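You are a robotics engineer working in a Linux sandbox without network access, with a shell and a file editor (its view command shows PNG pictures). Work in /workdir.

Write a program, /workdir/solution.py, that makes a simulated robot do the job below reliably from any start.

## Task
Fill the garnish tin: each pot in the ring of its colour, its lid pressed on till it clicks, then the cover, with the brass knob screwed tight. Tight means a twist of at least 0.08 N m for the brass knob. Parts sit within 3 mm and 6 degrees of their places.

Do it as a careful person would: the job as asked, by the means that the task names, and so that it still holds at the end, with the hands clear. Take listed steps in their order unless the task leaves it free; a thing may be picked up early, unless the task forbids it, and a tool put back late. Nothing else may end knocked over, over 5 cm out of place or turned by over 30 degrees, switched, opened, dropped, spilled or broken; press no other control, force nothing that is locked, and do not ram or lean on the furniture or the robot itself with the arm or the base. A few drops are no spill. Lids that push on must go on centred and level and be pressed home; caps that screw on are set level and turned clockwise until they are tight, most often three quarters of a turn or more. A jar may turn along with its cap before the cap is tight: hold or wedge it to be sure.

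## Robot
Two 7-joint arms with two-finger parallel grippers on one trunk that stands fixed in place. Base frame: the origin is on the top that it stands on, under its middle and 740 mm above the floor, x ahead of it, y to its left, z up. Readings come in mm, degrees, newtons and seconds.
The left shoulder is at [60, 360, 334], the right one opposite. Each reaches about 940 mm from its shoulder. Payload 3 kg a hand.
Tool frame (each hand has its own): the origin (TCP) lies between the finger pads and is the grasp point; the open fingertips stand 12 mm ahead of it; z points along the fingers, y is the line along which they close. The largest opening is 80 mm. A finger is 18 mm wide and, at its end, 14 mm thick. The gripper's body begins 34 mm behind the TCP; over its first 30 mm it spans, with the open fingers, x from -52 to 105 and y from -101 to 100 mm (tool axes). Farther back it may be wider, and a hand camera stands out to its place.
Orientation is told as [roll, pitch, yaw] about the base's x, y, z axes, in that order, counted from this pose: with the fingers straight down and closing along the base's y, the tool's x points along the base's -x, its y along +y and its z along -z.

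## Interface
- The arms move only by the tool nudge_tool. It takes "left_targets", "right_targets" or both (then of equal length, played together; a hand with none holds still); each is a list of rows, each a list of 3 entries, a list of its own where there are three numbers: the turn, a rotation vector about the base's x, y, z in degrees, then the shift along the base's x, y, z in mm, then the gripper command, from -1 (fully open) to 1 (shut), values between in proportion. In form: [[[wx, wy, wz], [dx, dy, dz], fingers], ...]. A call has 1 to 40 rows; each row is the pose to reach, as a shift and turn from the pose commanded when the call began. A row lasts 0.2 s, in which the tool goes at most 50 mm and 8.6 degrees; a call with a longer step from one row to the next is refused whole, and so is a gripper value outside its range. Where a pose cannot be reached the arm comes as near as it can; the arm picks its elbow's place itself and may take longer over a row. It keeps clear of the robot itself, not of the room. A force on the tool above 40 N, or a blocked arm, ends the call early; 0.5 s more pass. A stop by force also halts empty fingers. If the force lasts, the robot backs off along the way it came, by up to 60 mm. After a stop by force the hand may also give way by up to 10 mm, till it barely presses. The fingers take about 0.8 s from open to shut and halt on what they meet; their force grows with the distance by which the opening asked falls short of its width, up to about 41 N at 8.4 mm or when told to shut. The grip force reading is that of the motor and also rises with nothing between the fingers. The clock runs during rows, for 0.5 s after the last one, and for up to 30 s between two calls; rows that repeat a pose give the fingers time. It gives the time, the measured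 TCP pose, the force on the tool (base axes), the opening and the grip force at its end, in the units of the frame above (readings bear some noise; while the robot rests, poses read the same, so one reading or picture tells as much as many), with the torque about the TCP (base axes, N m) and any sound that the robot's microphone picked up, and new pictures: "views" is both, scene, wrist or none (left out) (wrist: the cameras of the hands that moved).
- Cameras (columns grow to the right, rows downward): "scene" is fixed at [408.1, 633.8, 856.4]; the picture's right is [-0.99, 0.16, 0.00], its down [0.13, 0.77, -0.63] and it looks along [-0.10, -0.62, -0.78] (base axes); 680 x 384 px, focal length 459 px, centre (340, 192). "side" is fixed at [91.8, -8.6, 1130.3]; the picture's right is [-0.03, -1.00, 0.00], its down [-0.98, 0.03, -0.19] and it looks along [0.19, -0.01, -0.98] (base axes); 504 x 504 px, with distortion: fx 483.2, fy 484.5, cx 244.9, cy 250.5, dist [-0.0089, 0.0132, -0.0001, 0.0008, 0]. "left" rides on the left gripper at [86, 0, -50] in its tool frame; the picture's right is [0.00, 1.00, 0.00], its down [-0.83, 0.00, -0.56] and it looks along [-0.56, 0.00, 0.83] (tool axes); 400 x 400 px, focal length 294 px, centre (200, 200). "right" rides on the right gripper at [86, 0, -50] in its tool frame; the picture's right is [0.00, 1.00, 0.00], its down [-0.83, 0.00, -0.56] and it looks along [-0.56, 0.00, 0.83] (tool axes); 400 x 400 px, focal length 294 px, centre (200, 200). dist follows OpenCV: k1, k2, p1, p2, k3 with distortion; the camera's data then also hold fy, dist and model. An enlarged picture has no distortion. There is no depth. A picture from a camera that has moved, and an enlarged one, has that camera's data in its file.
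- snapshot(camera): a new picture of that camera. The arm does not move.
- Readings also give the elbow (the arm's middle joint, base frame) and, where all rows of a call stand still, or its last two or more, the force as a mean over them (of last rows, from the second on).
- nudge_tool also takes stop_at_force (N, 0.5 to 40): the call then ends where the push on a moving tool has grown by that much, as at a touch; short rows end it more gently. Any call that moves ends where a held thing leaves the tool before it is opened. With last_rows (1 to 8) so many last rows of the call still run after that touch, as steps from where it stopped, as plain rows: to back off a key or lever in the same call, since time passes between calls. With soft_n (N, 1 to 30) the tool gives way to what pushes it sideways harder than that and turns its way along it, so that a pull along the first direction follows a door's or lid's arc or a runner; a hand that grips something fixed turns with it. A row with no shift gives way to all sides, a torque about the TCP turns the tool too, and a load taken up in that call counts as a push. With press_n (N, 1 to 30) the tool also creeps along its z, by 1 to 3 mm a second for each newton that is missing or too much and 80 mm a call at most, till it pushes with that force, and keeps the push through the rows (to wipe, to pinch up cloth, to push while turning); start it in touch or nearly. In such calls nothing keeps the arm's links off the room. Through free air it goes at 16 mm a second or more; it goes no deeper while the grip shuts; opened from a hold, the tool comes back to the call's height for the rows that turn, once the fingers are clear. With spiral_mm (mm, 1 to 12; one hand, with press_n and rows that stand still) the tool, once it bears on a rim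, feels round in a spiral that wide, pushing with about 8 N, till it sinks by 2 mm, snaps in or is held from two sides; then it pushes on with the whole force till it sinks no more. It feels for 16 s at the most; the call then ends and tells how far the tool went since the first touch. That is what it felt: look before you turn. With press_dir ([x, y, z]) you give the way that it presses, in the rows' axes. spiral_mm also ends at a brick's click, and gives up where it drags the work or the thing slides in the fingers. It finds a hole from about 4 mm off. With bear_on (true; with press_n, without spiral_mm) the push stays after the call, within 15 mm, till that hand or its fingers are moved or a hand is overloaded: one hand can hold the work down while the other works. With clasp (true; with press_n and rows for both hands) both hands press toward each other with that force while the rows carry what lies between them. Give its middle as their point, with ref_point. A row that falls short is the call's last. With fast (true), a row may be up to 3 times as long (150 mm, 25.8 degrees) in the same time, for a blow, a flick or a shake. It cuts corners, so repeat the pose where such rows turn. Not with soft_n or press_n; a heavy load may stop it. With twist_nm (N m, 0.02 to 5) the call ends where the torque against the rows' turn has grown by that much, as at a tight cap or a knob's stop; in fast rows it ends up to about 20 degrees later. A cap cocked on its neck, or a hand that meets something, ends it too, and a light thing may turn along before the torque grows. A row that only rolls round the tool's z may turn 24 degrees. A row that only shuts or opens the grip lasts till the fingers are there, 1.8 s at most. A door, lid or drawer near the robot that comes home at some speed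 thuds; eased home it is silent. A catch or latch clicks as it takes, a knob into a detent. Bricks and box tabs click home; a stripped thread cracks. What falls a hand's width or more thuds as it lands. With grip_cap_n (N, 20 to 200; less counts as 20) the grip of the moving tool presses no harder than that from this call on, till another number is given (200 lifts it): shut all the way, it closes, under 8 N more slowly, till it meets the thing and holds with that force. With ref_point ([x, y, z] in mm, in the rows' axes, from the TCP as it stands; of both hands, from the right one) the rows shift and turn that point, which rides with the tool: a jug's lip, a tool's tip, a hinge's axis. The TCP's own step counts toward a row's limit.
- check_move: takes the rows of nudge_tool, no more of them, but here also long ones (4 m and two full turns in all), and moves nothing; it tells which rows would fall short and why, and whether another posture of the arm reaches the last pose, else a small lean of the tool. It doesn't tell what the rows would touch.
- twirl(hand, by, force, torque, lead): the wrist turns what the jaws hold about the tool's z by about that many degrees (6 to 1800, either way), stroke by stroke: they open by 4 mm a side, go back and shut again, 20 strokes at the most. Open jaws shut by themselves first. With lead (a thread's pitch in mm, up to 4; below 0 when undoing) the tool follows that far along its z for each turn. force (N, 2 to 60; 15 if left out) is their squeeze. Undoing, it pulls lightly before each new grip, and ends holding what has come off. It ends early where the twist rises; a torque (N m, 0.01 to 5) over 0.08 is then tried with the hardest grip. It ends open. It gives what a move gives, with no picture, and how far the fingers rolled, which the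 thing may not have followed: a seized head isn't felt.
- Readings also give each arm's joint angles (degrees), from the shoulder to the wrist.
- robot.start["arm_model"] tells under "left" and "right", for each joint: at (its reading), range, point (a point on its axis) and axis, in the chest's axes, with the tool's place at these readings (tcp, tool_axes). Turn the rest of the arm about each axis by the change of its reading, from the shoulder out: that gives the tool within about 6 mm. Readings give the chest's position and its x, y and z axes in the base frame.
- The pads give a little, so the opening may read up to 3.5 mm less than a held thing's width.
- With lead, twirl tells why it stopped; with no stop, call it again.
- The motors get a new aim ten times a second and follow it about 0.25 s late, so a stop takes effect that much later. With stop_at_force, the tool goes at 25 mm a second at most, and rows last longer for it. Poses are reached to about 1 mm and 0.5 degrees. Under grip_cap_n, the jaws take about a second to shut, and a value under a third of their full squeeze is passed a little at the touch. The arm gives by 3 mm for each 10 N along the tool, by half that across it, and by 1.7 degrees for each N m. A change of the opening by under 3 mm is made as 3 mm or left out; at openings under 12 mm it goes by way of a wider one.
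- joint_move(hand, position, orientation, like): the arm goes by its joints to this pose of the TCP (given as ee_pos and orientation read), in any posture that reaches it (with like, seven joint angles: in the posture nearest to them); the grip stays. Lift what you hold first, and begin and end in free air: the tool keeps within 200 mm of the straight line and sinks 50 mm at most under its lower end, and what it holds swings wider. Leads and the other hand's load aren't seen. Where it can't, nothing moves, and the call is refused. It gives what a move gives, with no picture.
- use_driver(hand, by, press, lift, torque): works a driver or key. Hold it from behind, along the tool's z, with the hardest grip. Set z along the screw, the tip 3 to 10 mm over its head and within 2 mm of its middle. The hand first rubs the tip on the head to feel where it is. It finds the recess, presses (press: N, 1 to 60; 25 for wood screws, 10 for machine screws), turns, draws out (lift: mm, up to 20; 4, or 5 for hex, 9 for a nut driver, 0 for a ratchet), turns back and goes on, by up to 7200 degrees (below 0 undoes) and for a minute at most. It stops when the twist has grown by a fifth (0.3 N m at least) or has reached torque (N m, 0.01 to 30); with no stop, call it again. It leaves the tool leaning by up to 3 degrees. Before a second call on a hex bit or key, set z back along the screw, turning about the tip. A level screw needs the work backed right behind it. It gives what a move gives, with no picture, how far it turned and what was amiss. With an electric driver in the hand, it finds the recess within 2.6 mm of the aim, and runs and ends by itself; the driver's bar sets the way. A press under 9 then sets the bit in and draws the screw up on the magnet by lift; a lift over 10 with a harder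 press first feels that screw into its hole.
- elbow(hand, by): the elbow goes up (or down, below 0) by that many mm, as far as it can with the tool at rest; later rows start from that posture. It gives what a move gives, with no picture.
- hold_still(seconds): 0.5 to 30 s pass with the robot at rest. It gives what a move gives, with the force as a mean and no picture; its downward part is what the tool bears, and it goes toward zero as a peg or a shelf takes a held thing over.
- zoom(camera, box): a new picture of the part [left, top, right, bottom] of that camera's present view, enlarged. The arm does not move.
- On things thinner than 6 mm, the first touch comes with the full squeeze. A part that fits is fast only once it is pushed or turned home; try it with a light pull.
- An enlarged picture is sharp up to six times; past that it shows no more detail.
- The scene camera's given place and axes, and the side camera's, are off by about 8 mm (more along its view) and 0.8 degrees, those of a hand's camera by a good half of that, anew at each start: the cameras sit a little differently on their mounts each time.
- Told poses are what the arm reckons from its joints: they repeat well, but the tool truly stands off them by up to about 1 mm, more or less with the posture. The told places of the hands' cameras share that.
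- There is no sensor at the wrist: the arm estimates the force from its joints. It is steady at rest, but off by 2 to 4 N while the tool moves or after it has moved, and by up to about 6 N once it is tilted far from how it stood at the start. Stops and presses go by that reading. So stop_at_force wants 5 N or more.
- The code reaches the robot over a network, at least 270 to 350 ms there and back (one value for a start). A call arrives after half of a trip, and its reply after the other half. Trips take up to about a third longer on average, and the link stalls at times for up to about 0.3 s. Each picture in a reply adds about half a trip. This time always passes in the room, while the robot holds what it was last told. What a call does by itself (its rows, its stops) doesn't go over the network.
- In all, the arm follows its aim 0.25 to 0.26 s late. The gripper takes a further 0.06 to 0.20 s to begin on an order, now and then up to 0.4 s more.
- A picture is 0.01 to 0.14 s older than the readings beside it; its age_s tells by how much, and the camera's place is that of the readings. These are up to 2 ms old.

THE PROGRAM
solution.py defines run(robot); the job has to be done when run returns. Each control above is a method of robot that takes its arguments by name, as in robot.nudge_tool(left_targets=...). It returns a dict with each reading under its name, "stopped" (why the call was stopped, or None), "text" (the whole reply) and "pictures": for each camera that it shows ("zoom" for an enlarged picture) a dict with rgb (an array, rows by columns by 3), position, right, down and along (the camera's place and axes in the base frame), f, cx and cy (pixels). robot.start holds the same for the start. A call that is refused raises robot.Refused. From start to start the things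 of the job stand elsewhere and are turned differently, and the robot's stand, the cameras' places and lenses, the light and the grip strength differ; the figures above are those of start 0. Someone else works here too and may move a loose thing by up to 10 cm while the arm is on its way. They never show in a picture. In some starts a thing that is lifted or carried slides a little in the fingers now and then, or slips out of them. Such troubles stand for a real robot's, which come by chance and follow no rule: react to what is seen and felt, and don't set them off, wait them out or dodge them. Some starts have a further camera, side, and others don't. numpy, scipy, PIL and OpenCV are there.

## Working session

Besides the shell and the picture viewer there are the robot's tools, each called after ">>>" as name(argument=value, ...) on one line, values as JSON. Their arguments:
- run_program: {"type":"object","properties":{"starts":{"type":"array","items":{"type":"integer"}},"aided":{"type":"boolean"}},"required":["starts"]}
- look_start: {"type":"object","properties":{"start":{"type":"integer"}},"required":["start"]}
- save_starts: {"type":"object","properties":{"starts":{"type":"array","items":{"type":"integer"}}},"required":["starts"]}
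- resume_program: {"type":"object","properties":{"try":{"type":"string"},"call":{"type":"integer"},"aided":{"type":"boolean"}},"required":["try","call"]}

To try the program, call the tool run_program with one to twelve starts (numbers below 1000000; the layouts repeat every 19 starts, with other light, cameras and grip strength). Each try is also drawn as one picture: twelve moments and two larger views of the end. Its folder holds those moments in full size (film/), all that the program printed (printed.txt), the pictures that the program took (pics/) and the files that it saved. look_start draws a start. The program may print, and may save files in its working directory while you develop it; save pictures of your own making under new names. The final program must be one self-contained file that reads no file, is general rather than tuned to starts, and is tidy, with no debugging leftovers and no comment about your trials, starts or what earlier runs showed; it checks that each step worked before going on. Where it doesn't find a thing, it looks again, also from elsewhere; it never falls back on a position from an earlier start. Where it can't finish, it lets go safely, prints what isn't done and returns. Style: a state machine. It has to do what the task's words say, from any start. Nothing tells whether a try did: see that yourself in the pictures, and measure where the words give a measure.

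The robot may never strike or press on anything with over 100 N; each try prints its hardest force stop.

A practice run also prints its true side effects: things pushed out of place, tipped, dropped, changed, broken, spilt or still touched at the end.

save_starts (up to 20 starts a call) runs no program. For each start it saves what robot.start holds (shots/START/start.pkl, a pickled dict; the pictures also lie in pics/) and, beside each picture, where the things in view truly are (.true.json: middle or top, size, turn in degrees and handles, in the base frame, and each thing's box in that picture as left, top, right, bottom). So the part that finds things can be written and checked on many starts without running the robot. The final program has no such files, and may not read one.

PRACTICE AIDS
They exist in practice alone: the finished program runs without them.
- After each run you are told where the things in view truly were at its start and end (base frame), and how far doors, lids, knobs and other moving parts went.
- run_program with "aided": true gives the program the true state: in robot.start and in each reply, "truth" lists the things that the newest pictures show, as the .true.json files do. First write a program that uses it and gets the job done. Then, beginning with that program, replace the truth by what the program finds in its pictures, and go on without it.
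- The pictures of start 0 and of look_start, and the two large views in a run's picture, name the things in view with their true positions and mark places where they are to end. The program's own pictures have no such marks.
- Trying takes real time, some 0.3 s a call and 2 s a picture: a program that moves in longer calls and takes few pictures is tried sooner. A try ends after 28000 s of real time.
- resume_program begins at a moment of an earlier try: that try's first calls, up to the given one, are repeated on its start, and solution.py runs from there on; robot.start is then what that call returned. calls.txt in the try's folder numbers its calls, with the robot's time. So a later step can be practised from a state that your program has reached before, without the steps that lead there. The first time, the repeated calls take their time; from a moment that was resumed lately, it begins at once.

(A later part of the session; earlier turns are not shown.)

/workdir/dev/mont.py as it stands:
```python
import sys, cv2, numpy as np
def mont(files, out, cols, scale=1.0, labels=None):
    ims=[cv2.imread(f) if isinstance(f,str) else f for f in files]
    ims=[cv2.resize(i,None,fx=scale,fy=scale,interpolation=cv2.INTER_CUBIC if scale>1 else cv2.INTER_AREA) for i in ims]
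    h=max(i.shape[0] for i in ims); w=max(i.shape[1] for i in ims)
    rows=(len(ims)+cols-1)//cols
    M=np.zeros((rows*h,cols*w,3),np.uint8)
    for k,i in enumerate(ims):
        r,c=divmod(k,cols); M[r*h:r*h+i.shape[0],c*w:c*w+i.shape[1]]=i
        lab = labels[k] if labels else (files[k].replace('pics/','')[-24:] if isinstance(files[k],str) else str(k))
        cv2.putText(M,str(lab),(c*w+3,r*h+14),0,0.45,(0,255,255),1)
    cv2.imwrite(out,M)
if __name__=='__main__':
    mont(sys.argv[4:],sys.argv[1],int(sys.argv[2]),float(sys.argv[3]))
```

```bash
cd /workdir; cat src/60_job.py; cat dev/tail.py
```

```text
# ---------------------------------------------------------------------------- the job

# Where the right hand looks over the table from; the left hand's poses mirror these.
SURVEY = np.array([
    (130, -680, 370, 90, 10), (340, -620, 370, 150, 10), (400, -520, 370, 50, 10),
    (430, -230, 370, 20, 10), (380, -330, 370, 180, 14), (260, -110, 370, 200, 10),
    (520, -40, 370, 180, 14), (590, -300, 370, 180, 14), (560, -600, 370, 155, 14)], float)
# Looks at the tin for calibration: yaw, height, and how far the hand stands back from its middle.
TIN_LOOKS = ((170, 150, 20), (90, 230, 60), (60, 150, 20), (-20, 150, 20))
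LEAST_MATCH = 0.2
TIGHT_TWIST = 0.2
MOST_TROUBLES, MOST_SURVEYS = 30, 12


class Job:
    """The state machine: each state is a method that does one step and gives the next state."""

    def __init__(self, robot):
        self.room = Room()
        self.arms = Arms(robot, self.room)
        self.planner = Planner(self.room)
        self.hand = "right"
        self.views = []
        self.tin = None
        self.ring_colours = []
        self.shown = ["ring"] * 7
        self.covered = self.knob_on = self.tight = False
        self.plan = self.ring = self.seat = self.held = None
        self.surveys = self.troubles = 0

    def run(self):
        state = self.survey
        while state:
            try:
                state = state()
            except Trouble as trouble:
                print(f"Trouble: {trouble}.")
                self.troubles += 1
                state = self.recover if self.troubles < MOST_TROUBLES else self.finish

    # What is known

    def wanted(self):
        """How many parts of each kind are still to go in, in the order of the job."""
        return {"pot": self.shown.count("ring"), "lid": 7 - self.shown.count("lid"),
                "cover": int(not self.covered), "knob": int(not self.knob_on)}

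    def ring_for(self, thing):
        if thing.kind == "pot":
            return self.ring_colours.index(thing.colour)
        return self.shown.index("pot") if thing.kind == "lid" else 0

    def set_tin(self, tin):
        self.tin = tin
        others = [thing for thing in self.room.things if thing.kind not in TINS]
        self.room.things = [Thing("closed tin" if self.covered else "tin", tin[:2]), *others]

    def spot_tin(self, views, patch):
        """Find the tin wherever it is on the patch; its turn is taken to have changed little."""
        xy, score = spot_tin(views, patch, "cover" if self.covered else self.shown[0])
        if score < 0.25:
            raise Trouble("the tin is not to be seen")
        turn = 0.0 if self.tin is None else self.tin[2]
        if not self.covered:
            seen = tin_turn(views, xy, [TOP_CIRCLE[top] for top in set(self.shown[1:])])
            turn += (seen - turn + 30) % 60 - 30
        self.set_tin(np.r_[xy, turn])

    def track_tin(self, view):
        """Bring the tin's place up to date from a close look; tells whether it was there."""
        if self.covered:
            xy, score = locate(view, "cover", self.tin[:2], SEAT["cover"], 12.0)
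            tin = np.r_[xy, self.tin[2]]
        else:
            tin, score = locate_tin(view, self.tin, self.shown, 12.0)
        if score > LEAST_MATCH:
            self.set_tin(tin)
        return score > LEAST_MATCH

    def take_over(self, hand):
        """Make that hand the working one, with the other arm out of the way."""
        self.arms.park(OTHER[hand])
        self.hand = hand

    # States: finding things

    def survey(self):
        """Look over the whole table with both hands, from other places each time."""
        self.surveys += 1
        if self.surveys > MOST_SURVEYS:
            return self.finish
        arms, self.views = self.arms, []
        for hand in HANDS:
            arms.rise(hand, 390.0 if self.tin is None else 170.0)
        for hand in (self.hand, OTHER[self.hand]):
            self.take_over(hand)
            arms.set_fingers(hand, FULL_OPEN)
            poses = SURVEY + (self.surveys > 1) * arms.random.uniform(-1, 1, SURVEY.shape) * [50, 50, 0, 25, 0]
            poses = poses * [1, SIDE[hand], 1, SIDE[hand], 1]
            self.views += [arms.look(hand) for pose in poses if arms.reach(hand, pose)]
        mark_table(self.views)
        self.spot_tin(self.views, Patch(TABLE_MIDDLE, TABLE_HALF, 4.0))
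        return self.take_stock if self.ring_colours else self.calibrate

    def calibrate(self):
        """Look at the empty tin from all sides, to learn the cameras' mounts and the rings' colours."""
        arms, close = self.arms, []
        self.room.set_heights(carve(self.views, self.room.things)[0])
        for hand in (self.hand, OTHER[self.hand]):
            self.take_over(hand)
            views = []
            for yaw, z, back in TIN_LOOKS:
                poses = (make_pose(self.tin[:2] - back * heading(way), z + up, way)
                         for up, way in itertools.product((0, 60), SIDE[hand] * (yaw + np.array([0, 30, -30]))))
                if any(arms.reach(hand, pose) for pose in poses):
                    views.append(arms.look(hand))
            arms.mount[hand][:] = 0.0
            tin, share = calibrate(views, self.tin[:2]) if len(views) > 2 else (None, 0.0)
            if share < 0.5:
                arms.mount[hand][:] = 0.0
                raise Trouble(f"the {hand} camera could not be calibrated on the tin")
            self.set_tin(tin)
            close += views
        self.ring_colours = name_colours([ring_tint(close, xy) for xy in ring_centres(self.tin)], list(COLOURS))
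        self.views += close
        mark_table(self.views)
        return self.take_stock

    def take_stock(self):
        """Find the loose parts in the survey, and map what else stands about."""
        tin = self.room.things[0]
        parts = find_parts(self.views, tin, self.wanted())
        pots = [part for part in parts if part.kind == "pot"]
        if pots:
            missing = [colour for colour, top in zip(self.ring_colours, self.shown) if top == "ring"]
            for pot, colour in zip(pots, name_colours([pot_tint(self.views, pot.xy) for pot in pots], missing)):
                pot.colour = colour
        self.room.things = [tin, *parts]
        heights, self.room.bare = carve(self.views, self.room.things)
        self.room.set_heights(heights)
        return self.choose

    # States: moving one part

    def choose(self):
        """Plan the next part: the middle pot, the other pots, the lids, the cover, the knob."""
        kind = next((kind for kind, count in self.wanted().items() if count), None)
        if kind is None:
            return self.finish if self.tight else self.tighten
        things = [thing for thing in self.room.things if thing.kind == kind]
        things.sort(key=lambda thing: norm(thing.xy - [400.0, -300.0 * SIDE[self.hand]]))
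        wishes = [(thing, goals_for(kind, self.tin, self.ring_for(thing))) for thing in things]
        middle = [wish for wish in wishes if kind == "pot" and self.ring_for(wish[0]) == 0]
        self.plan = self.planner.choose(middle, self.hand) or self.planner.choose(wishes, self.hand)
        if self.plan is None:
            print(f"No {kind} is {'within reach' if things else 'to be seen'}; looking again.")
            return self.survey
        self.ring = self.ring_for(self.plan.thing)
        return self.approach

    def approach(self):
        """Hover over the part and see exactly where it is."""
        arms, plan, thing = self.arms, self.plan, self.plan.thing
        self.take_over(plan.hand)
        hover, above, grip = plan.descent
        thing.failed.append((plan.hand, grip[4], grip[3]))
        arms.set_fingers(self.hand, thing.shape.opening)
        arms.swing(self.hand, plan.posture)
        xy, score = locate(arms.look(self.hand), thing.kind, thing.xy, 0.0, 14.0)
        if score < LEAST_MATCH:
            print(f"The {thing.kind} is not where it was; looking again.")
            return self.survey
        change, thing.xy = xy - thing.xy, xy
        if norm(change) > 6:
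            thing.failed.pop()
            return self.choose
        plan.descent = [hover, shifted(above, *change), shifted(grip, *change)]
        whole_way = plan.descent[1:] + plan.descent[1::-1] + plan.route
        return self.grasp if arms.can_follow(self.hand, whole_way) else self.choose

    def grasp(self):
        arms, thing = self.arms, self.plan.thing
        hover, above, grip = self.plan.descent
        arms.move(self.hand, above)
        for _ in range(3):
            if not arms.nudge(self.hand, grip, step=5.0, rest=1, stop_at_force=8)["stopped"]:
                break
        arms.settle(self.hand, grip)
        width = arms.set_fingers(self.hand, 0.0, grip_cap_n=thing.shape.squeeze)
        if abs(width - thing.shape.grip_width) > 3:
            raise Trouble(f"the fingers closed to {width:.0f} mm on the {thing.kind}")
        self.held, thing.failed = thing, []
        self.room.things.remove(thing)
        arms.move(self.hand, above, hover)
        return self.carry

    def carry(self):
        self.arms.move(self.hand, *self.plan.route[:-1])
        self.seat = self.plan.route[-1]
        return self.put_aside if self.plan.aside else self.aim

    def let_go(self):
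        self.arms.ease(self.hand)
        self.arms.set_fingers(self.hand, self.held.shape.release)
        self.held = None

    def put_aside(self):
        """Stand the part on a free spot, to grip it afresh."""
        thing = self.held
        self.arms.touch_down(self.hand, self.seat, 12.0)
        thing.xy = self.arms.pose(self.hand)[:2]
        self.let_go()
        self.room.things.append(thing)
        self.arms.rise(self.hand, HOVER_Z)
        return self.choose

    def aim(self):
        """From over the tin, see exactly where the part has to go and how it sits in the fingers."""
        kind, view, pose = self.held.kind, self.arms.look(self.hand), self.arms.pose(self.hand, self.seat[3])
        if not self.track_tin(view):
            raise Trouble("the tin is not where it was")
        xy = ring_centres(self.tin)[self.ring]
        if kind in ("pot", "lid"):
            top = self.shown[self.ring]
            xy, score = locate(view, top, xy, SEAT[top], 2.5)
            if score < LEAST_MATCH / 2:
                raise Trouble(f"no {top} shows where the {kind} has to go")
        (ahead, up), score = locate_load(view, kind, pose)
        self.seat = min(goals_for(kind, self.tin, self.ring), key=lambda goal: abs(wrap(goal[3] - pose[3])))
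        self.seat[:2], self.seat[3] = xy, pose[3] + wrap(self.seat[3] - pose[3])
        self.arms.move(self.hand, make_pose(xy, pose[2], self.seat[3]))
        return {"pot": self.set_in, "lid": self.press_on, "cover": self.set_in, "knob": self.start_thread}[kind]

    def set_in(self):
        """Lower a pot into its ring, or the cover onto the tin."""
        if self.arms.touch_down(self.hand, self.seat) > 2.5:
            self.arms.press(self.hand, 8, spiral_mm=4)
        if self.arms.pose(self.hand)[2] - self.seat[2] > 2.5:
            raise Trouble(f"the {self.held.kind} does not go down into place")
        return self.check

    def press_on(self):
        """Press a lid onto its pot until it clicks."""
        self.arms.touch_down(self.hand, self.seat)
        for force, options in ((22, {}), (30, {}), (30, {"spiral_mm": 3})):
            if "snap" in self.arms.press(self.hand, force, **options)["text"]:
                return self.check
        raise Trouble("the lid does not click")

    def check(self):
        """Let go, and see that the part sits in its place."""
        kind = self.held.kind
        self.let_go()
        self.arms.rise(self.hand, LOOK_Z[kind])
        view = self.arms.look(self.hand)
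        self.track_tin(view)
        place = ring_centres(self.tin)[self.ring]
        xy, score = locate(view, kind, place, SEAT[kind], 8.0)
        if score < LEAST_MATCH or norm(xy - place) > 3:
            raise Trouble(f"the {kind} does not sit in its place")
        if kind == "cover":
            self.covered = True
            self.set_tin(np.r_[xy, self.tin[2]])
        else:
            self.shown[self.ring] = kind
        return self.choose

    # States: the knob

    def stroke_range(self, pose):
        """The yaws between which the hand can turn about the knob."""
        ends = []
        for way in (1, -1):
            path = np.array([shifted(pose, turn=way * turn) for turn in range(0, 330, 15)])
            q, end = self.arms.joints(self.hand), pose[3]
            for step in path:
                trace = follow(self.hand, q, [step])
                if trace is None or joint_slack(trace[0]) < 14 or (self.arms.gaps(self.hand, trace)[0, ::2] < 5).any():
                    break
                q, end = trace[0], step[3]
            ends.append(end)
        return ends

    def stroke(self, end):
        """Turn the knob clockwise under a light push; gives the twist that it then takes."""
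        arms = self.arms
        pose = arms.pose(self.hand, self.seat[3])
        arms.nudge(self.hand, pose, rest=3, press_n=8)
        slack = arms.read(self.hand, "moment")[2]
        pose = arms.pose(self.hand, self.seat[3])
        reply = arms.nudge(self.hand, make_pose(pose[:2], pose[2], end), rest=1, press_n=8, twist_nm=0.3, turn=12.0)
        twist = arms.read(self.hand, "moment")[2] - slack
        self.seat = arms.pose(self.hand, end if not reply["stopped"] else (end + pose[3]) / 2)
        return twist

    def start_thread(self):
        """Set the knob on the stud and turn it until it has sunk onto the thread."""
        first, last = self.stroke_range(self.arms.pose(self.hand, self.seat[3]))
        self.seat[3] = first
        self.arms.move(self.hand, make_pose(self.seat[:2], LOOK_Z["knob"], first))
        home = self.seat[2]
        self.arms.touch_down(self.hand, shifted(self.seat, dz=8.0))
        self.stroke(last)
        if self.seat[2] - home > 6.5:
            raise Trouble("the knob does not take the thread")
        self.knob_on = True
        self.let_go()
        return self.tighten

    def tighten(self):
        """Turn the knob stroke by stroke until it is down on the hub and takes the twist."""
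        arms, shape = self.arms, SHAPES["knob"]
        first, last = self.stroke_range(arms.pose(self.hand, self.seat[3]))
        for _ in range(20):
            self.seat[3:] = first, 0.0
            arms.move(self.hand, self.seat, turn=20.0)
            if abs(arms.set_fingers(self.hand, 0.0, grip_cap_n=200) - shape.grip_width) > 3:
                raise Trouble("the knob is not between the fingers")
            twist = self.stroke(last)
            arms.ease(self.hand)
            arms.set_fingers(self.hand, shape.release)
            if twist > TIGHT_TWIST and self.seat[2] < SEAT["knob"] + shape.grip_z + 1.5:
                self.tight = True
                return self.finish
        raise Trouble("the knob does not get tight")

    # States: trouble and the end

    def recover(self):
        return self.finish

    def finish(self):
        if self.held:
            self.let_go()
        self.arms.rise(self.hand, 250.0)
        left = [f"{count} {kind}" for kind, count in self.wanted().items() if count]
        left += [] if self.tight else ["tightening the knob"]
        print(f"Not done: {', '.join(left)}." if left else "The tin is filled, covered and screwed tight.")


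def run(robot):
    Job(robot).run()


# ---- development logging
import pickle as _pk, time as _tm, traceback as _tb
_LOG=open('log.txt','w'); _VIEWS=[]; _S={'state':'','truth':{}}
np.set_printoptions(suppress=True,linewidth=250,precision=2)
def _log(*a): print(*a,file=_LOG,flush=True)
_call0=Arms.call
def _call(self,control,**k):
    h=k.get('hand') or k.get('camera') or ('left' if 'left_targets' in k else 'right'); _S['n']=_S.get('n',0)+1
    try: r=_call0(self,control,**k)
    except Trouble as t: _log('   ',_S['n'],control,h,'REFUSED',t); raise
    for t in r.get('truth',[]):
        L=_S['truth'].setdefault(t['name'],[]); c=np.array(t['centre'])
        if not any(norm(c-o)<2 for o in L):
            if _S.get('told'): _log('      truth new',t['name'],c,t.get('yaw'))
            L.append(c)
    if control=='check_move': _log('   ',_S['n'],'check',r['text'][:200].replace('\n',' ')); return r
    if control=='snapshot':
        p=dict(r['pictures'][h]); p['rgb']=cv2.imencode('.png',p['rgb'])[1]; j=_S['job']
        _VIEWS.append(dict(p=p,hand=h,mount=self.mount[h],q={a:self.joints(a) for a in HANDS},opening=float(self.read(h,'opening')),pose=self.pose(h),state=_S['state'],kind=j.plan.thing.kind if j.plan else '',ring=j.ring,shown=list(j.shown),tin=j.tin,xy=j.plan.thing.xy if j.plan else None,truth=[(t['name'],t['centre']) for t in r.get('truth',[])]))
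        _log('   ',_S['n'],'view',len(_VIEWS)-1); return r
    o={a:b for a,b in k.items() if a not in('left_targets','right_targets','hand','position','orientation','like')}
    x=[l[:150] for l in r['text'].split('\n') if not l.startswith(('left_','right_','chest','clock','left joints','right joints'))]
    _log('   ',_S['n'],control[:5],h[0],o or '',f"t{r['clock']:.0f}",self.pose(h).round(1),'F',self.read(h,'ft_force').round(0),'Mz',r[h+'_moment'][2],'op',r[h+'_opening'],'q',self.joints(h).round().astype(int),x or '')
    return r
Arms.call=_call
def _wrap(name):
    f=globals()[name]
    def g(*a,**k):
        r=f(*a,**k); _log('     ',name,*[x for x in a[1:] if isinstance(x,(str,float,np.ndarray))],'->',*[np.round(x,2) for x in r]); return r
    globals()[name]=g
for _n in ('locate','locate_tin','locate_load','spot_tin','calibrate'): _wrap(_n)
def _state(name):
    f=getattr(Job,name)
    def g(self):
        _S['state']=name; _S['job']=self; _log(name.upper(),f'[{_tm.time()-_S["t0"]:.0f}s]')
        try: r=f(self)
        except Trouble as t: _log('TROUBLE',t); raise
        if name=='take_stock': _S['told']=True; _log(self.ring_colours,*[f'{t.colour}{t.kind}{t.xy.round()}' for t in self.room.things]); _pk.dump((self.tin,[(t.kind,t.xy,t.colour) for t in self.room.things[1:]],self.ring_colours,carve(self.views,self.room.things)[0],self.room.bare),open(f'world{self.surveys}.pkl','wb'))
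        if name=='choose' and self.plan: p=self.plan; _log('  plan',p.thing.colour,p.thing.kind,p.hand,'grip',p.descent[-1].round(),'hover',p.descent[0][:2].round(),'to',p.route[-1].round(),'aside'*int(p.aside),'ring',self.ring)
        return r
    setattr(Job,name,g)
for _n in 'survey calibrate take_stock choose approach grasp carry put_aside aim set_in press_on check start_thread tighten recover finish'.split()+globals().get('_MORE',[]):
    if hasattr(Job,_n): _state(_n)
_run0=run
def run(robot):
    _S['t0']=_tm.time()
    try: _run0(robot)
    except Exception: _log(_tb.format_exc()); raise
    finally: _pk.dump(_VIEWS,open('views.pkl','wb')); _log('END',round(_tm.time()-_S['t0']))
```

```bash
cd /workdir; cat src/30_see.py src/35_tin.py src/40_find.py src/45_close.py
```

```text
# ---------------------------------------------------------------------------- pictures

class View:
    """A picture from a hand camera. `mount` is that camera's shift and turn from its told place."""

    def __init__(self, picture, hand, mount, joints, opening):
        self.hand, self.mount = hand, mount
        self.rgb = np.asarray(picture["rgb"], np.float32)
        self.image = np.log(self.rgb + 20)
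        self.green = self.image[..., 1].copy()
        self.told_place = np.array(picture["position"], float)
        told = np.stack([picture["right"], picture["down"], picture["along"]], 1)
        self.told_axes = Rotation.from_matrix(told).as_matrix()
        self.focal, self.middle = picture["f"], np.array([picture["cx"], picture["cy"]]) - 0.5
        self.open = np.zeros(self.rgb.shape[:2], np.float32)
        self.open[2:-2, 2:-2] = 1
        self.hide(STAND[:, :3], STAND[:, 3])
        for arm in HANDS:
            centres, radii = arm_balls(arm, joints[arm], finger_balls(opening))
            self.hide(centres[SHOULDER_BALLS], radii[SHOULDER_BALLS])
            if arm == hand:
                self.hide(centres[len(LINKS):], radii[len(LINKS):] + 2.5)

    def mark_table(self, shade):
        """Sort the pixels by their hue, given the table's."""
        hue = cv2.GaussianBlur(chroma(self.image), (0, 0), 1.0)
        along = hue @ shade / (shade @ shade)
        across = hue @ [shade[1], -shade[0]] / (shade @ shade)
        self.table = ((along > 0.45) & (abs(across) < 0.2 + 0.5 * along)).astype(np.float32)
        self.brass = ((hue[..., 0] - hue[..., 1] > 0.3) & (abs(hue[..., 0]) < 0.45)).astype(np.float32)

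    @cached_property
    def edges(self):
        """For each pixel: how sharply an edge runs through it, by direction, and whether it is in view."""
        down, right = np.gradient(cv2.GaussianBlur(self.image, (0, 0), 0.9), axis=(0, 1))
        xx, yy, xy = (right * right).sum(2), (down * down).sum(2), (right * down).sum(2)
        scale = ndimage.maximum_filter(xx + yy, 5) + 8 * np.median(xx + yy) + 1e-9
        return np.dstack([xx - yy, 2 * xy, scale]) * (self.open / scale)[..., None]

    def camera(self, mount=None):
        mount = self.mount if mount is None else mount
        turn = Rotation.from_rotvec(mount[3:], degrees=True).as_matrix()
        return self.told_place + self.told_axes @ mount[:3], self.told_axes @ turn

    def depth(self, points):
        place, axes = self.camera()
        return (points - place) @ axes[:, 2]

    def project(self, points):
        place, axes = self.camera()
        local = (points - place) @ axes
        return self.middle + self.focal * local[..., :2] / np.maximum(local[..., 2:], 1.0)

    def on_level(self, pixels, z, mount=None):
        """Where the rays through the pixels meet the level z."""
        place, axes = self.camera(mount)
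        rays = (pixels - self.middle) / self.focal @ axes[:, :2].T + axes[:, 2]
        return place[:2] + rays[..., :2] * (z - place[2]) / np.minimum(rays[..., 2:], -0.05)

    def hide(self, centres, radii):
        around = np.concatenate([np.c_[heading(np.arange(0, 360, 30)) * np.cos(up), np.full(12, np.sin(up))]
                                 for up in np.linspace(-1.3, 1.3, 6)])
        for centre, radius in zip(centres, radii):
            if self.depth(centre) > radius + 10:
                hull = cv2.convexHull(self.project(centre + radius * around).astype(np.int32))
                cv2.fillConvexPoly(self.open, hull, 0)

    def sample(self, layer, points, border=cv2.BORDER_CONSTANT):
        """The layer's values at a two-dimensional array of points."""
        pixels = self.project(points).clip(-5e3, 5e3).astype(np.float32)
        return cv2.remap(layer, pixels, None, cv2.INTER_LINEAR, borderMode=border)


def at_level(xy, z):
    return np.concatenate([xy, np.broadcast_to(z, xy.shape[:-1])[..., None]], -1)


class Patch:
    """A square grid on the table, on which pictures are laid flat and searched for circles."""

    def __init__(self, centre, half, step):
        self.step = step
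        counts = np.ceil(np.broadcast_to(half, 2) / step).astype(int)
        self.xy = centre + step * (np.moveaxis(np.indices(2 * counts + 1), 0, -1) - counts)

    def offsets(self, reach):
        return Patch(np.zeros(2), reach, self.step).xy

    def flat(self, view, layer, z):
        return view.sample(layer, at_level(self.xy, z), cv2.BORDER_REPLICATE)

    def seen(self, view, z):
        """How well the view shows each grid point: 0 where hidden or seen too flatly."""
        place = view.camera()[0]
        steep = norm(self.xy - place[:2]) < 1.8 * (place[2] - z)
        return view.sample(view.open, at_level(self.xy, z)) * steep.astype(np.float32)

    @staticmethod
    def spread(layer, kernel):
        return cv2.filter2D(layer, -1, kernel.astype(np.float32), borderType=cv2.BORDER_CONSTANT)

    def circle(self, view, radius, z, side=0):
        """For each centre: how much of that circle shows as an edge, and how much is in view.

        With side -1 or 1 only the half toward or away from the camera counts."""
        blur = max(0.7, 0.6 * view.depth(np.r_[self.xy.mean((0, 1)), z]) / view.focal / self.step)
        flat = cv2.GaussianBlur(self.flat(view, view.image, z), (0, 0), min(blur, 2.0))
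        dx, dy = np.gradient(flat, axis=(0, 1))
        xx, yy, xy = (dx * dx).sum(2), (dy * dy).sum(2), (dx * dy).sum(2)
        seen = self.seen(view, z)
        if seen.sum() < 50:
            return seen * 0, seen * 0
        scale = seen / (xx + yy + 10 * np.median((xx + yy)[seen > 0]) + 1e-9)
        offsets = self.offsets(radius + 3 * self.step)
        angle = np.radians(bearing(offsets))
        ring = np.exp(-0.5 * ((norm(offsets) - radius) / (0.7 * self.step)) ** 2)
        if side:
            away = np.radians(bearing(self.xy.mean((0, 1)) - view.camera()[0][:2]))
            ring *= side * np.cos(angle - away) > 0.15
        ring /= ring.sum()
        edge = (self.spread((xx - yy) * scale, ring * np.cos(2 * angle))
                + self.spread(2 * xy * scale, ring * np.sin(2 * angle)))
        return edge, self.spread(seen, ring)

    def band(self, view, layer, z, inner, outer):
        """For each centre: the layer's sum over the seen part of a band, and that part's share."""
        distance = norm(self.offsets(outer))
        kernel = (distance >= inner) & (distance <= outer)
        seen = self.seen(view, z)
        kernel = kernel / kernel.sum()
        return self.spread(self.flat(view, layer, z) * seen, kernel), self.spread(seen, kernel)

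    def peak(self, score):
        """The place, to a fraction of the grid, and the height of the highest score."""
        i, j = np.unravel_index(score[1:-1, 1:-1].argmax(), score[1:-1, 1:-1].shape)
        lines = np.array([score[i:i + 3, j + 1], score[i + 1, j:j + 3]])
        bend = np.minimum(lines @ [1, -2, 1], -1e-6)
        fraction = np.clip((lines[:, 0] - lines[:, 2]) / (2 * bend), -0.5, 0.5)
        return self.xy[i + 1, j + 1] + self.step * fraction, float(score[i + 1, j + 1])


def pooled(evidence, doubt=0.4):
    """The mean of (sum, share) pairs, drawn toward zero where little was seen."""
    total, share = 0.0, doubt
    for more, part in evidence:
        total, share = total + more, share + part
    return total / share


def chroma(image):
    return np.stack([image[..., 0] - image[..., 1], image[..., 2] - image[..., 1]], -1)


# ---------------------------------------------------------------------------- the tin

RIM = (98.5, 60.0)
TOP_CIRCLE = {"ring": (27.0, 8.0), "pot": (23.6, 40.5), "lid": (27.0, 42.5), "cover": (88.8, 63.0)}
RING_TOP, RING_FOOT = (28.2, 10.1), (28.2, 4.8)


def ring_centres(tin):
    """The middle ring, then the outer six, for a tin given as [x, y, turn]."""
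    return tin[:2] + np.vstack([np.zeros(2), RING_CIRCLE * heading(tin[2] + 60.0 * np.arange(6))])


def trace(view, centre, radius, z, window, style):
    """Pixels of a circle's outline near where it is expected.

    The style is "ridge" for a bright line, or "far" or "near" for that half of a dark disc."""
    angles = np.linspace(0, 360, 120 if radius > 50 else 60, endpoint=False)
    radii = radius + np.arange(-window - 2, window + 2.01, 0.125)
    points = at_level(centre + radii[:, None] * heading(angles)[:, None], z)
    profile = view.sample(np.sqrt(view.rgb).sum(2), points)
    if style == "ridge":
        response = -ndimage.gaussian_filter1d(profile, 7, axis=1, order=2, mode="nearest")
    else:
        response = ndimage.gaussian_filter1d(profile, 2.5, axis=1, order=1, mode="nearest")
    best = response[:, 16:-16].argmax(1) + 16
    found = points[np.arange(len(angles)), best]
    good = (best > 16) & (best < len(radii) - 17) & (view.sample(view.open, points).min(1) > 0.5)
    if style != "ridge":
        place = view.camera()[0]
        outward = ((found[:, :2] - place[:2]) * heading(angles)).sum(1) / (place[2] - z)
        good &= outward > 0.03 if style == "far" else outward < -0.03
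    return view.project(found[good])


def fit_tin(views, tin, windows, circles, calibrate=False):
    """Fit the tin, and with `calibrate` also the camera's mount, to traced circles.

    A circle is (ring number, radius, z, style). Gives the tin and the share of points that fit."""
    mount = views[0].mount
    for window in windows:
        traces = [(view, ring, radius, z, trace(view, ring_centres(tin)[ring], radius, z, window, style))
                  for view in views for ring, radius, z, style in circles]

        def misfit(values):
            centres, trial = ring_centres(values[:3]), values[3:] if calibrate else mount
            pull = (values - start) * np.r_[0.02, 0.02, 0.05, np.full(len(values) - 3, 0.05)]
            return np.concatenate([pull] + [
                norm(view.on_level(pixels, z, trial) - centres[ring]) - radius
                for view, ring, radius, z, pixels in traces])

        start = np.r_[tin, mount] if calibrate else tin
        result = least_squares(misfit, start, loss="cauchy", f_scale=window / 5, max_nfev=25)
        tin = result.x[:3]
        if calibrate:
            mount[:] = result.x[3:]
    errors = abs(result.fun[len(start):])
    return tin, (errors < 0.45).sum() / max(len(errors), 40)


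RIM_CIRCLE = [(0, *RIM, "ridge")]


def ring_circles(rings):
    return [(ring, *size, style) for ring in rings
            for size, style in ((RING_TOP, "far"), (RING_FOOT, "near"))]


def spot_tin(views, patch, top):
    """Roughly where the tin is, even by uncalibrated cameras; `top` is what shows at its middle."""
    def evidence(radius, z):
        for view in views:
            edge, share = patch.circle(view, radius, z)
            yield share * ndimage.maximum_filter(edge / (share + 0.2), int(16 / patch.step) | 1), share

    outer = (104.3, 63.5) if top == "cover" else RIM
    return patch.peak(np.minimum(pooled(evidence(*outer)), pooled(evidence(*TOP_CIRCLE[top]))))


def tin_turn(views, centre, circles):
    """The turn of the tin, up to a sixth of a circle, from what stands at its six outer places."""
    patch = Patch(centre, 105.0, 1.5)
    score = pooled(patch.circle(view, *circle) for view in views for circle in circles)
    turns = np.arange(0.0, 60.0)
    places = RING_CIRCLE * heading(turns[:, None] + 60.0 * np.arange(6))
    index = np.moveaxis((centre + places - patch.xy[0, 0]) / patch.step, -1, 0)
    return turns[ndimage.map_coordinates(score, index, order=1).sum(1).argmax()]


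def calibrate(views, guess):
    """Find a hand camera's mount, and the tin, from views of the empty tin from several sides."""
    tin, _ = fit_tin(views, np.r_[guess, 0.0], (14.0, 8.0, 4.0), RIM_CIRCLE, True)
    tin[2] = tin_turn(views, tin[:2], [TOP_CIRCLE["ring"]])
    return fit_tin(views, tin, (3.0, 2.0, 1.2), RIM_CIRCLE + ring_circles(range(7)), True)


# ---------------------------------------------------------------------------- finding the parts

TABLE_MIDDLE, TABLE_HALF = np.array([330.0, 0.0]), (440.0, 790.0)
LEAST_SCORE = {"cover": 0.5, "pot": 0.42, "knob": 0.4, "lid": 0.28}


def mark_table(views):
    """Give each view a layer that is 1 where it shows the bare table."""
    front = Patch(np.array([260.0, 0.0]), (180.0, 450.0), 10.0)
    for hand in HANDS:
        own = [view for view in views if view.hand == hand]
        shades = [front.flat(view, chroma(view.image), 0.0)[front.seen(view, 0.0) > 0.5] for view in own]
        if own:
            shade = np.median(np.concatenate(shades), 0)
            for view in own:
                view.mark_table(shade)


def part_scores(views, patch, kind):
    """How well a part of that kind, standing at each grid point, explains the views."""
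    def circle(*size):
        return pooled(patch.circle(view, *size) for view in views)

    def band(layer, *size):
        return pooled((patch.band(view, layer(view), *size) for view in views), 0.02)

    if kind == "cover":
        return np.minimum(circle(104.3, 14.0), circle(87.0, 14.0))
    radius = SHAPES[kind].radius
    alone = np.clip(2.5 * band(lambda view: view.table, 5.0, radius + 10, radius + 22), 0, 1)
    if kind == "pot":
        return alone * circle(23.6, 36.5)
    if kind == "lid":
        dark = band(lambda view: view.green, 9.0, 13.0, 22.0) - band(lambda view: view.green, 14.0, 0.0, 6.0)
        cues = np.clip([circle(26.7, 8.0), circle(6.7, 17.0), 3 * dark], 0, 1)
        return alone * np.cbrt(cues.prod(0))
    brass = band(lambda view: view.brass, 22.0, 0.0, 12.0)
    return alone * np.maximum(circle(14.5, 21.0), 0) * np.clip(2 * brass, 0, 1)


def find_parts(views, tin, wanted):
    """The loose parts that the views show; `wanted` tells how many of each kind there should be."""
    patch = Patch(TABLE_MIDDLE, TABLE_HALF, 2.0)
    taken = [(SHOULDER[hand][:2], 72.0) for hand in HANDS] + [(np.zeros(2), 42.0), (tin.xy, 100.0)]
    found = []
    for kind, least in LEAST_SCORE.items():
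        score, radius = part_scores(views, patch, kind) if wanted[kind] else None, SHAPES[kind].radius
        for _ in range(wanted[kind]):
            for xy, size in taken:
                score[norm(patch.xy - xy) < size + radius - 5] = 0.0
            xy, best = patch.peak(score)
            if best > least:
                found.append(Thing(kind, xy))
                taken.append((xy, radius))
    return found


def name_colours(tints, names):
    """The colours, each used once, that best fit the tints."""
    misfit = norm(chroma(np.array(tints))[:, None] - [COLOURS[name] for name in names]) ** 2
    return [names[column] for column in linear_sum_assignment(misfit)[1]]


def pot_tint(views, xy):
    """The usual shade of a pot's side wall."""
    samples = []
    for view in views:
        place = view.camera()[0]
        if 0.3 < norm(place[:2] - xy) / place[2] < 1.5:
            wall = xy + 24.0 * heading(bearing(place[:2] - xy) + np.linspace(-55, 55, 15))
            points = np.array([at_level(wall, z) for z in (8.0, 14.0, 20.0, 26.0)])
            samples.extend(view.sample(view.image, points)[view.sample(view.open, points) > 0.9])
    return np.median(samples, 0) if samples else np.zeros(3)


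def ring_tint(views, xy):
    """The shade of a ring's floor, from the views in which it mirrors the least light."""
    floor = at_level(xy + np.array([6.0, 12.0, 17.0])[:, None, None] * heading(np.arange(0, 360, 20)), 4.0)
    shades = np.array([np.median(view.sample(view.image, floor), (0, 1)) for view in views
                       if view.sample(view.open, floor).min() > 0.9])
    return shades[np.argsort(shades[:, 2] - shades[:, 0] + shades.min(1))[:2]].mean(0)


def carve(views, things):
    """How high unknown things may stand on each cell, and where the table is bare.

    A place is free if the table shows through it. What is left has to stand on the table,
    with a small overhang at most."""
    levels = np.arange(0.0, UNSEEN_HEIGHT, CELL)
    points = np.concatenate([at_level(GRID_XY, z) for z in levels])
    free = np.zeros(points.shape[:2], bool)
    for view in views:
        clear = cv2.erode(view.table * view.open, np.ones((3, 3), np.uint8))
        free |= (view.sample(clear, points) > 0.9) & (view.depth(points) > 30)
    free = free.reshape(len(levels), *GRID_SIZE[:2])
    for thing in things:
        free |= norm(GRID_XY - thing.xy) < thing.shape.radius + 22
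    bare = free[0].copy()
    free |= (GRID_XY[..., 0] < 200) & (abs(GRID_XY[..., 1]) < 600)
    standing = np.logical_and.accumulate(~free)
    standing &= ndimage.binary_opening(standing[0], np.ones((3, 3), bool))
    solid = ~free & ndimage.binary_dilation(standing, np.ones((1, 5, 5), bool))
    return np.where(solid, levels[:, None, None] + CELL, 0.0).max(0), bare


# ---------------------------------------------------------------------------- close looks

# The round edges that each thing shows: radius, height over its foot, and which half shows
# (1: away from the camera, -1: toward it, 0: all round).
EDGES = {
    "tin": [(100.0, 60.0, 0), (96.8, 60.0, 0)],
    "ring": [(28.2, 10.0, 1), (28.3, 5.0, -1), (24.7, 8.0, 1), (24.7, 9.3, -1)],
    "pot": [(24.3, 36.6, 0), (22.5, 36.5, 0), (23.7, 2.0, -1)],
    "lid": [(27.0, 9.5, 1), (27.2, 7.0, -1), (7.0, 20.0, 0), (5.7, 10.5, -1)],
    "cover": [(11.1, 24.3, 0), (10.6, 13.0, -1), (88.8, 13.0, 0), (104.3, 13.5, 0)],
    "knob": [(15.0, 23.0, 1), (15.0, 12.0, -1), (15.0, 23.0, -1)],
}


def outline(view, kind, foot):
    """Points on the edges of a thing whose foot is at that place, and the edges' directions."""
    away = bearing(foot[:2] - view.camera()[0][:2])
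    points, tangents = [], []
    for radius, z, side in EDGES[kind]:
        span = 70.0 if side else 180.0
        angles = away + 90 * (1 - side) + np.linspace(-span, span, int(span / 4), endpoint=bool(side))
        points.append(foot + at_level(radius * heading(angles), z))
        tangents.append(at_level(heading(angles + 90), 0.0))
    return np.concatenate(points), np.concatenate(tangents)


def edge_match(view, points, tangents, shifts):
    """For each shift of an outline: the share of it that lies along edges in the picture."""
    scores = []
    for some in np.array_split(shifts, 1 + len(shifts) // 2000):
        moved = points + some[:, None]
        double = 2 * np.radians(bearing(view.project(moved + tangents) - view.project(moved)))
        edges = view.sample(view.edges, moved)
        along = -edges[..., 0] * np.cos(double) - edges[..., 1] * np.sin(double)
        scores.append(along.sum(1) / (edges[..., 2].sum(1) + 0.1 * len(points)))
    return np.concatenate(scores)


def locate(view, kind, guess, foot, reach):
    """Where a thing stands, within reach of the guess, and how well it shows there."""
    for half, step in ((reach, 0.7), (1.0, 0.2)):
        patch = Patch(np.zeros(2), half, step)
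        shifts = at_level(patch.xy, 0.0).reshape(-1, 3)
        scores = edge_match(view, *outline(view, kind, np.r_[guess, foot]), shifts)
        shift, score = patch.peak(scores.reshape(patch.xy.shape[:2]))
        guess = guess + shift
    return guess, score


def locate_tin(view, tin, shown, reach):
    """The tin as [x, y, turn] and how well it shows; `shown` is the top thing at each ring."""
    centre, score = locate(view, "tin", tin[:2], 0.0, reach)
    turns = tin[2] + np.arange(-20.0, 20.1, 0.5)
    places = np.array([ring_centres(np.r_[centre, turn]) for turn in turns])
    fit = 0.0
    for ring in range(1, 7):
        nominal = places[len(turns) // 2, ring]
        edges = outline(view, shown[ring], np.r_[nominal, SEAT[shown[ring]]])
        fit = fit + edge_match(view, *edges, at_level(places[:, ring] - nominal, 0.0))
    return np.r_[centre, turns[fit.argmax()]], score


def locate_load(view, kind, pose):
    """How far a held part's foot is from where it should hang under the upright hand."""
    edges = outline(view, kind, pose[:3] - [0, 0, SHAPES[kind].grip_z])
    patch = Patch(np.zeros(2), 9.0, 0.3)
    plane = np.array([np.r_[heading(pose[3]), 0.0], [0.0, 0.0, 1.0]])
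    scores = edge_match(view, *edges, patch.xy.reshape(-1, 2) @ plane)
    return patch.peak(scores.reshape(patch.xy.shape[:2]))
```

```bash
cd /workdir; ls runs; ls runs/013*; cat dev/lib.py; cat dev/t14.py; grep -n "START_THREAD" -A22 runs/013_start4/log.txt | cut -c1-260
```

```text
002_start0
003_start0
004_start0
005_start0
006_start0
007_start0
008_start0
009_start0
010_start13
011_start19
011_start20
011_start21
011_start22
011_start23
011_start24
011_start25
011_start26
011_start27
012_start28
012_start29
012_start30
012_start31
012_start33
012_start34
012_start35
012_start36
012_start37
013_start0
013_start4
014_start0
015_start0
runs/013_start0:
calls.txt
film
film.png
log.txt
pics
printed.txt
solution.py
views.pkl
world1.pkl

runs/013_start4:
calls.txt
film
film.png
log.txt
pics
printed.txt
solution.py
views.pkl
world1.pkl
import glob,pickle,time,sys,json,os,re
sys.path.insert(0,'/workdir/dev')
from mont import mont
for _f in sorted(glob.glob('/workdir/src/*.py')): exec(compile(open(_f).read(),_f,'exec'))
np.set_printoptions(suppress=True,linewidth=200,precision=2)
RUNS=sorted(glob.glob('/workdir/runs/01[012]_start*'))
def load(run):
    L=pickle.load(open(run+'/log.pkl','rb')); M={h:np.zeros(6) for h in HANDS}
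    mk=lambda p:View(p,p['hand'],M[p['hand']],p['q'],80.)
    T=[]
    for (n,c),t in L['truth'].items():
        k='tin' if n=='garnish tin' else 'cover' if n=='tin cover' else 'lid' if n=='pot lid' else 'pot' if n.endswith(' pot') else 'knob' if n=='brass knob' else None
        if k and not any(o.kind==k and norm(o.xy-c[:2])<5 for o in T): T.append(Thing(k,np.array(c[:2]),colour=n)); T[-1].score=t['yaw']
    return [mk(p) for p in L['survey']],[mk(p) for p in L['cal']],T,M
def show(v,g=.7): return (255*(v.rgb[...,::-1]/255)**g).astype(np.uint8).copy()
def views(run):
    out=[]
    for d in pickle.load(open(f'/workdir/runs/{run}/views.pkl','rb')):
        p=dict(d['p']); p['rgb']=cv2.imdecode(p['rgb'],-1); d['mk']=(lambda p=p,d=d:View(p,d['hand'],d['mount'],d['q'],d['opening'])); out.append(d)
    return out
def crop(v,kind,foot,half=None,size=300,P=None):
    if P is None: P,_=outline(v,kind,foot)
    px=v.project(P); c=(px.min(0)+px.max(0))/2 if half is None else v.project(foot+[0,0,15.])
    half=half or abs(px-c).max()*1.2
    k=size/(2*half); A=np.array([[k,0,size/2-k*c[0]],[0,k,size/2-k*c[1]]])
    im=cv2.warpAffine(show(v,.6),A,(size,size),flags=cv2.INTER_CUBIC)
    for p in px@A[:,:2].T+A[:,2]: cv2.circle(im,tuple(np.round(p*16).clip(-9e3,9e3).astype(int).tolist()),12,(0,0,255),-1,cv2.LINE_AA,4)
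    return im
exec(open('/workdir/dev/lib.py').read())
W=pickle.load(open('/workdir/dev/worlds.pkl','rb'))
def sim(name,tin,F,rings,H,b):
    room=Room(); room.set_heights(H); room.bare=b; tt=Thing('tin',tin[:2]); room.things=[tt]+[Thing(*f) for f in F]; P=Planner(room); hand='right'; out=name+':'; t0=time.time(); nl=0
    for kind in ('pot','lid','cover','knob'):
        while True:
            L=[t for t in room.things if t.kind==kind]
            if not L: break
            ring=lambda t: rings.index(t.colour) if kind=='pot' else nl if kind=='lid' else 0
            L.sort(key=lambda t:(kind=='pot' and ring(t)>0, SIDE[hand]*t.xy[1]))
            if kind=='pot' and ring(L[0])==0: p=P.choose([(L[0],goals_for(kind,tin,0))],hand)
            else: p=None
            p=p or P.choose([(t,goals_for(kind,tin,ring(t))) for t in L],hand)
            if p is None: out+=f' FAIL {kind} '+' '.join(f'{t.xy.round()}r{ring(t)}' for t in L); [room.things.remove(t) for t in L]; break
            hand=p.hand
            if os.environ.get("V"): print(kind,p.thing.xy,p.thing.colour,p.hand,p.descent[-1],p.route[-1],P.slack,round(time.time()-t0,1),flush=True)
            if not p.aside:
                out+=' '+hand[0]+('*' if P.slack.any() else ''); room.things.remove(p.thing); nl+=kind=='lid'
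            else: out+=f" [{kind} {p.thing.xy.round()} {hand[0]} t{p.descent[-1][4]:.0f}{'*' if P.slack.any() else ''}]"; p.thing.xy=p.route[-1][:2]; p.thing.tries=getattr(p.thing,'tries',0)+1
            if getattr(p.thing,'tries',0)>2: out+=' LOOP'; room.things.remove(p.thing)
        if kind=='cover': tt.kind='closed tin'
    print(out,f'{time.time()-t0:.0f}s',flush=True)
if __name__=='__main__':
    for name,w in W.items():
        if len(sys.argv)<2 or name[5:] in sys.argv[1:]: sim(name,*w)
797:START_THREAD [881s]
798-    429 nudge l  t857 [413.5 -26.4 135.3  56.1   0.1] F [-0. -0. -1.] Mz 0.1 op 28.1 q [ 55  14  -7 133   4  33 101] 
799-    430 nudge l  t858 [413.5 -26.6 110.5  56.2  -0.1] F [ 0.  0. -1.] Mz 0.23 op 28.1 q [ 55  18  -7 133   4  30 101] 
800-    431 nudge l {'stop_at_force': 6} t861 [413.7 -27.3 101.5  56.2  -0.1] F [0. 2. 2.] Mz 0.23 op 28.1 q [ 55  19  -7 133   4  28 101] ["stopped in row 6 (left hand): the force on the tool changed by as much as was asked; the commanded pose now lies on the
801-    432 nudge l {'press_n': 8} t862 [413.7 -27.4 101.5  56.2  -0.1] F [-1.  3.  6.] Mz 0.22 op 28.1 q [ 55  19  -7 132   4  28 101] 
802-    433 nudge l {'press_n': 8, 'twist_nm': 0.3} t864 [414.4 -28.1 100.2  66.8   0.1] F [0. 1. 1.] Mz 0.11 op 29.0 q [ 57  20  -9 132   7  29 110] ['stopped in row 3 (left hand): the torque grew by the amount asked; the commanded pose is now the measured on
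803-    434 nudge l  t865 [414.4 -28.1 100.1  66.9   0.1] F [ 1.  0. -0.] Mz 0.13 op 38.9 q [ 57  20  -9 132   7  29 110] 
804-TIGHTEN [898s]
805-    435 nudge l  t866 [414.4 -28.1 100.1  66.9   0.1] F [ 1.  0. -0.] Mz 0.12 op 38.9 q [ 57  20  -9 132   7  29 110] 
806-    436 nudge l {'grip_cap_n': 200} t868 [414.4 -28.1 100.2  66.9   0.1] F [1. 0. 0.] Mz 0.1 op 29.0 q [ 57  20  -9 132   7  29 110] 
807-      truth new tin cover [415. -29.  68.] -110.0
808-    437 nudge l {'press_n': 8} t870 [414.7 -28.5 100.2  66.9   0.1] F [-1.  2.  7.] Mz 0.1 op 29.0 q [ 57  20  -9 132   7  29 110] 
809-    438 nudge l {'press_n': 8, 'twist_nm': 0.3} t871 [414.7 -28.5 100.2  66.9   0.1] F [0. 2. 9.] Mz 0.11 op 28.7 q [ 57  20  -9 132   7  29 110] 
810-    439 nudge l  t872 [414.7 -28.5 100.2  66.9   0.2] F [2. 1. 4.] Mz 0.11 op 28.7 q [ 57  20  -9 132   7  29 110] 
811-    440 nudge l  t875 [414.7 -28.5 100.2  66.9   0.1] F [ 1. -0.  0.] Mz 0.13 op 38.9 q [ 57  20  -9 132   7  29 110] 
812-    441 nudge l  t876 [414.7 -28.3  98.5  66.9   0.1] F [1. 0. 0.] Mz 0.22 op 38.9 q [ 57  20  -9 132   7  28 110] 
813-    442 nudge l {'grip_cap_n': 200} t878 [414.1 -28.5  98.6  66.8  -0.3] F [-1. -1.  1.] Mz 0.1 op 29.7 q [ 58  20  -9 132   6  29 110] 
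814-    443 nudge l {'press_n': 8} t880 [414.3 -28.6  98.6  66.8  -0.3] F [-2.  2.  8.] Mz 0.1 op 29.7 q [ 58  20  -9 132   6  29 110] 
815-    444 nudge l {'press_n': 8, 'twist_nm': 0.3} t881 [414.3 -28.7  98.6  66.8  -0.1] F [-2.  1.  8.] Mz 0.1 op 29.7 q [ 58  20  -9 132   6  29 110] 
816-    445 nudge l  t882 [414.3 -28.7  98.6  66.8   0.1] F [-1.  0.  6.] Mz 0.1 op 29.7 q [ 57  20  -9 132   6  28 110] 
817-    446 nudge l  t884 [414.3 -28.6  98.6  66.8   0.1] F [ 0. -0.  0.] Mz 0.1 op 38.6 q [ 57  20  -9 132   7  28 110] 
818-    447 nudge l  t886 [414.2 -28.6  96.9  66.8   0.1] F [ 2. -1.  1.] Mz 0.12 op 38.6 q [ 57  20  -9 132   7  28 110] 
819-    448 nudge l {'grip_cap_n': 200} t888 [414.2 -28.6  96.9  66.8   0.1] F [ 1. -1.  1.] Mz 0.12 op 29.7 q [ 57  20  -9 132   7  28 110] 
```

```bash
cd /workdir; sed -n 775,797p runs/013_start4/log.txt | cut -c1-300; ls runs/009_start0 runs/008_start0; cut -c1-260 runs/009_start0/printed.txt | tail -60; grep -n "" runs/013_start4/calls.txt | sed -n 385,410p | cut -c1-160
```

```text
      locate_tin [413.58 -27.6   26.27] 12.0 -> [417.34 -19.54  33.77] 0.16
      locate cover [413.58 -27.6 ] 50.0 8.0 -> [413.72 -27.59] 0.59
CHOOSE [868s]
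  plan  knob left grip [ 358. -265.   20.    0.    0.] hover [ 358. -265.] to [414. -28.  96.  26.   0.]  ring 0
APPROACH [868s]
    418 nudge l  t840 [412.7 -27.6 150.3 -33.8  -0.1] F [ 0. -1. -1.] Mz 0.08 op 46.5 q [ 34  13  13 133  -5  35  18] 
    419 joint l  t842 [ 357.4 -265.4  110.5    0.2    0.2] F [0. 2. 0.] Mz 0.04 op 46.5 q [62 41  3 92 -3 47 66] 
    420 view 76
      locate knob [ 357.81 -264.71] 0.0 14.0 -> [ 357.81 -265.23] 0.45
    421 check every row is in reach
GRASP [871s]
    422 nudge l  t844 [ 358.8 -264.    50.3   -0.4   -0.3] F [ 1.  0. -1.] Mz 0.13 op 46.5 q [62 47  3 92 -4 41 66] 
    423 nudge l {'stop_at_force': 8} t847 [ 358.  -265.4   19.1    0.     0. ] F [-0.  0.  2.] Mz 0.33 op 46.5 q [62 51  3 90 -4 40 66] 
    424 nudge l {'grip_cap_n': 200.0} t849 [ 358.  -265.5   19.3   -0.1    0. ] F [-0.  0.  2.] Mz 0.33 op 28.1 q [62 51  3 90 -4 40 66] 
    425 nudge l  t850 [ 357.8 -264.3  110.1    0.5    0. ] F [-0.  1. -2.] Mz 0.07 op 28.1 q [62 40  3 93 -3 47 67] 
CARRY [876s]
    426 nudge l  t853 [412.8 -28.  134.4  26.2   0.3] F [ 0.  0. -0.] Mz 0.07 op 28.1 q [ 51  14  -4 133   2  33  72] 
AIM [879s]
    427 view 77
      locate cover [413.72 -27.59] 50.0 12.0 -> [413.75 -26.8 ] 0.49
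      locate_load knob [412.8 -28.  134.4  26.2   0.3] -> [ 7.15 -2.74] 0.25
    428 nudge l  t855 [414.3 -26.8 134.9  26.2  -0.4] F [-0.  0. -2.] Mz 0.01 op 28.1 q [ 52  14  -4 133   1  33  73] 
START_THREAD [881s]
runs/008_start0:
calls.txt
film
film.png
log.pkl
pics
printed.txt
solution.py

runs/009_start0:
calls.txt
film
film.png
p0.pkl
p0.png
p1.pkl
p1.png
p2.pkl
p2.png
p3.pkl
p3.png
pics
printed.txt
solution.py
left t 3.7 [166.4, 758.2, 360.2] [0.0, 0.2, 29.8] F [1.0, 1.4, 0.0] M [0.03, 0.06, 0.02] op 80.1 0.0 q [-72.3, -24.9, -2.4, 140.0, -1.2, 65.1, -44.2] None []
none (40, -150)
right t 6.9 [169.6, -40.0, 220.4] [-0.2, 10.3, 170.1] F [-0.2, -0.5, 1.0] M [0.17, -0.01, 0.0] op 80.1 0.0 q [80.4, -27.7, -6.7, 164.8, -19.6, 43.2, -81.3] None []
none (20, -130)
right t 10.0 [229.7, 0.3, 100.1] [0.0, -25.1, 180.0] F [1.6, -0.1, 2.3] M [0.2, -0.09, -0.08] op 80.1 0.0 q [48.3, 9.1, 10.3, 146.4, 29.9, 42.3, -146.7] None []
right t 13.1 [330.4, -329.1, 119.6] [0.0, -15.3, -179.9] F [1.0, 0.3, 1.2] M [0.17, -0.03, -0.05] op 80.1 0.0 q [22.5, -13.4, -18.7, 168.9, -4.8, 39.2, -171.1] None []
right t 17.1 [60.1, -639.5, 120.2] [-0.1, -15.0, 90.1] F [-0.4, -0.1, 0.0] M [0.22, 0.08, -0.09] op 80.1 0.1 q [-65.9, -12.9, -26.8, 167.6, -9.7, 39.5, -173.2] None []
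385:385 787.0 s check_move
386:386 788.5 s nudge_tool
387:387 790.5 s nudge_tool
388:388 792.2 s nudge_tool
389:389 793.9 s nudge_tool
390:390 796.6 s nudge_tool
391:391 796.9 s snapshot
392:392 798.4 s nudge_tool
393:393 799.9 s nudge_tool
394:394 801.7 s nudge_tool
395:395 804.4 s nudge_tool
396:396 805.6 s nudge_tool
397:397 806.9 s nudge_tool
398:398 808.5 s nudge_tool
399:399 809.9 s nudge_tool
400:400 810.2 s snapshot
401:401 812.4 s nudge_tool
402:402 814.9 s joint_move
403:403 816.9 s joint_move
404:404 817.2 s snapshot
405:405 817.7 s check_move
406:406 819.4 s nudge_tool
407:407 821.4 s nudge_tool
408:408 823.0 s nudge_tool
409:409 824.7 s nudge_tool
410:410 828.1 s nudge_tool
```

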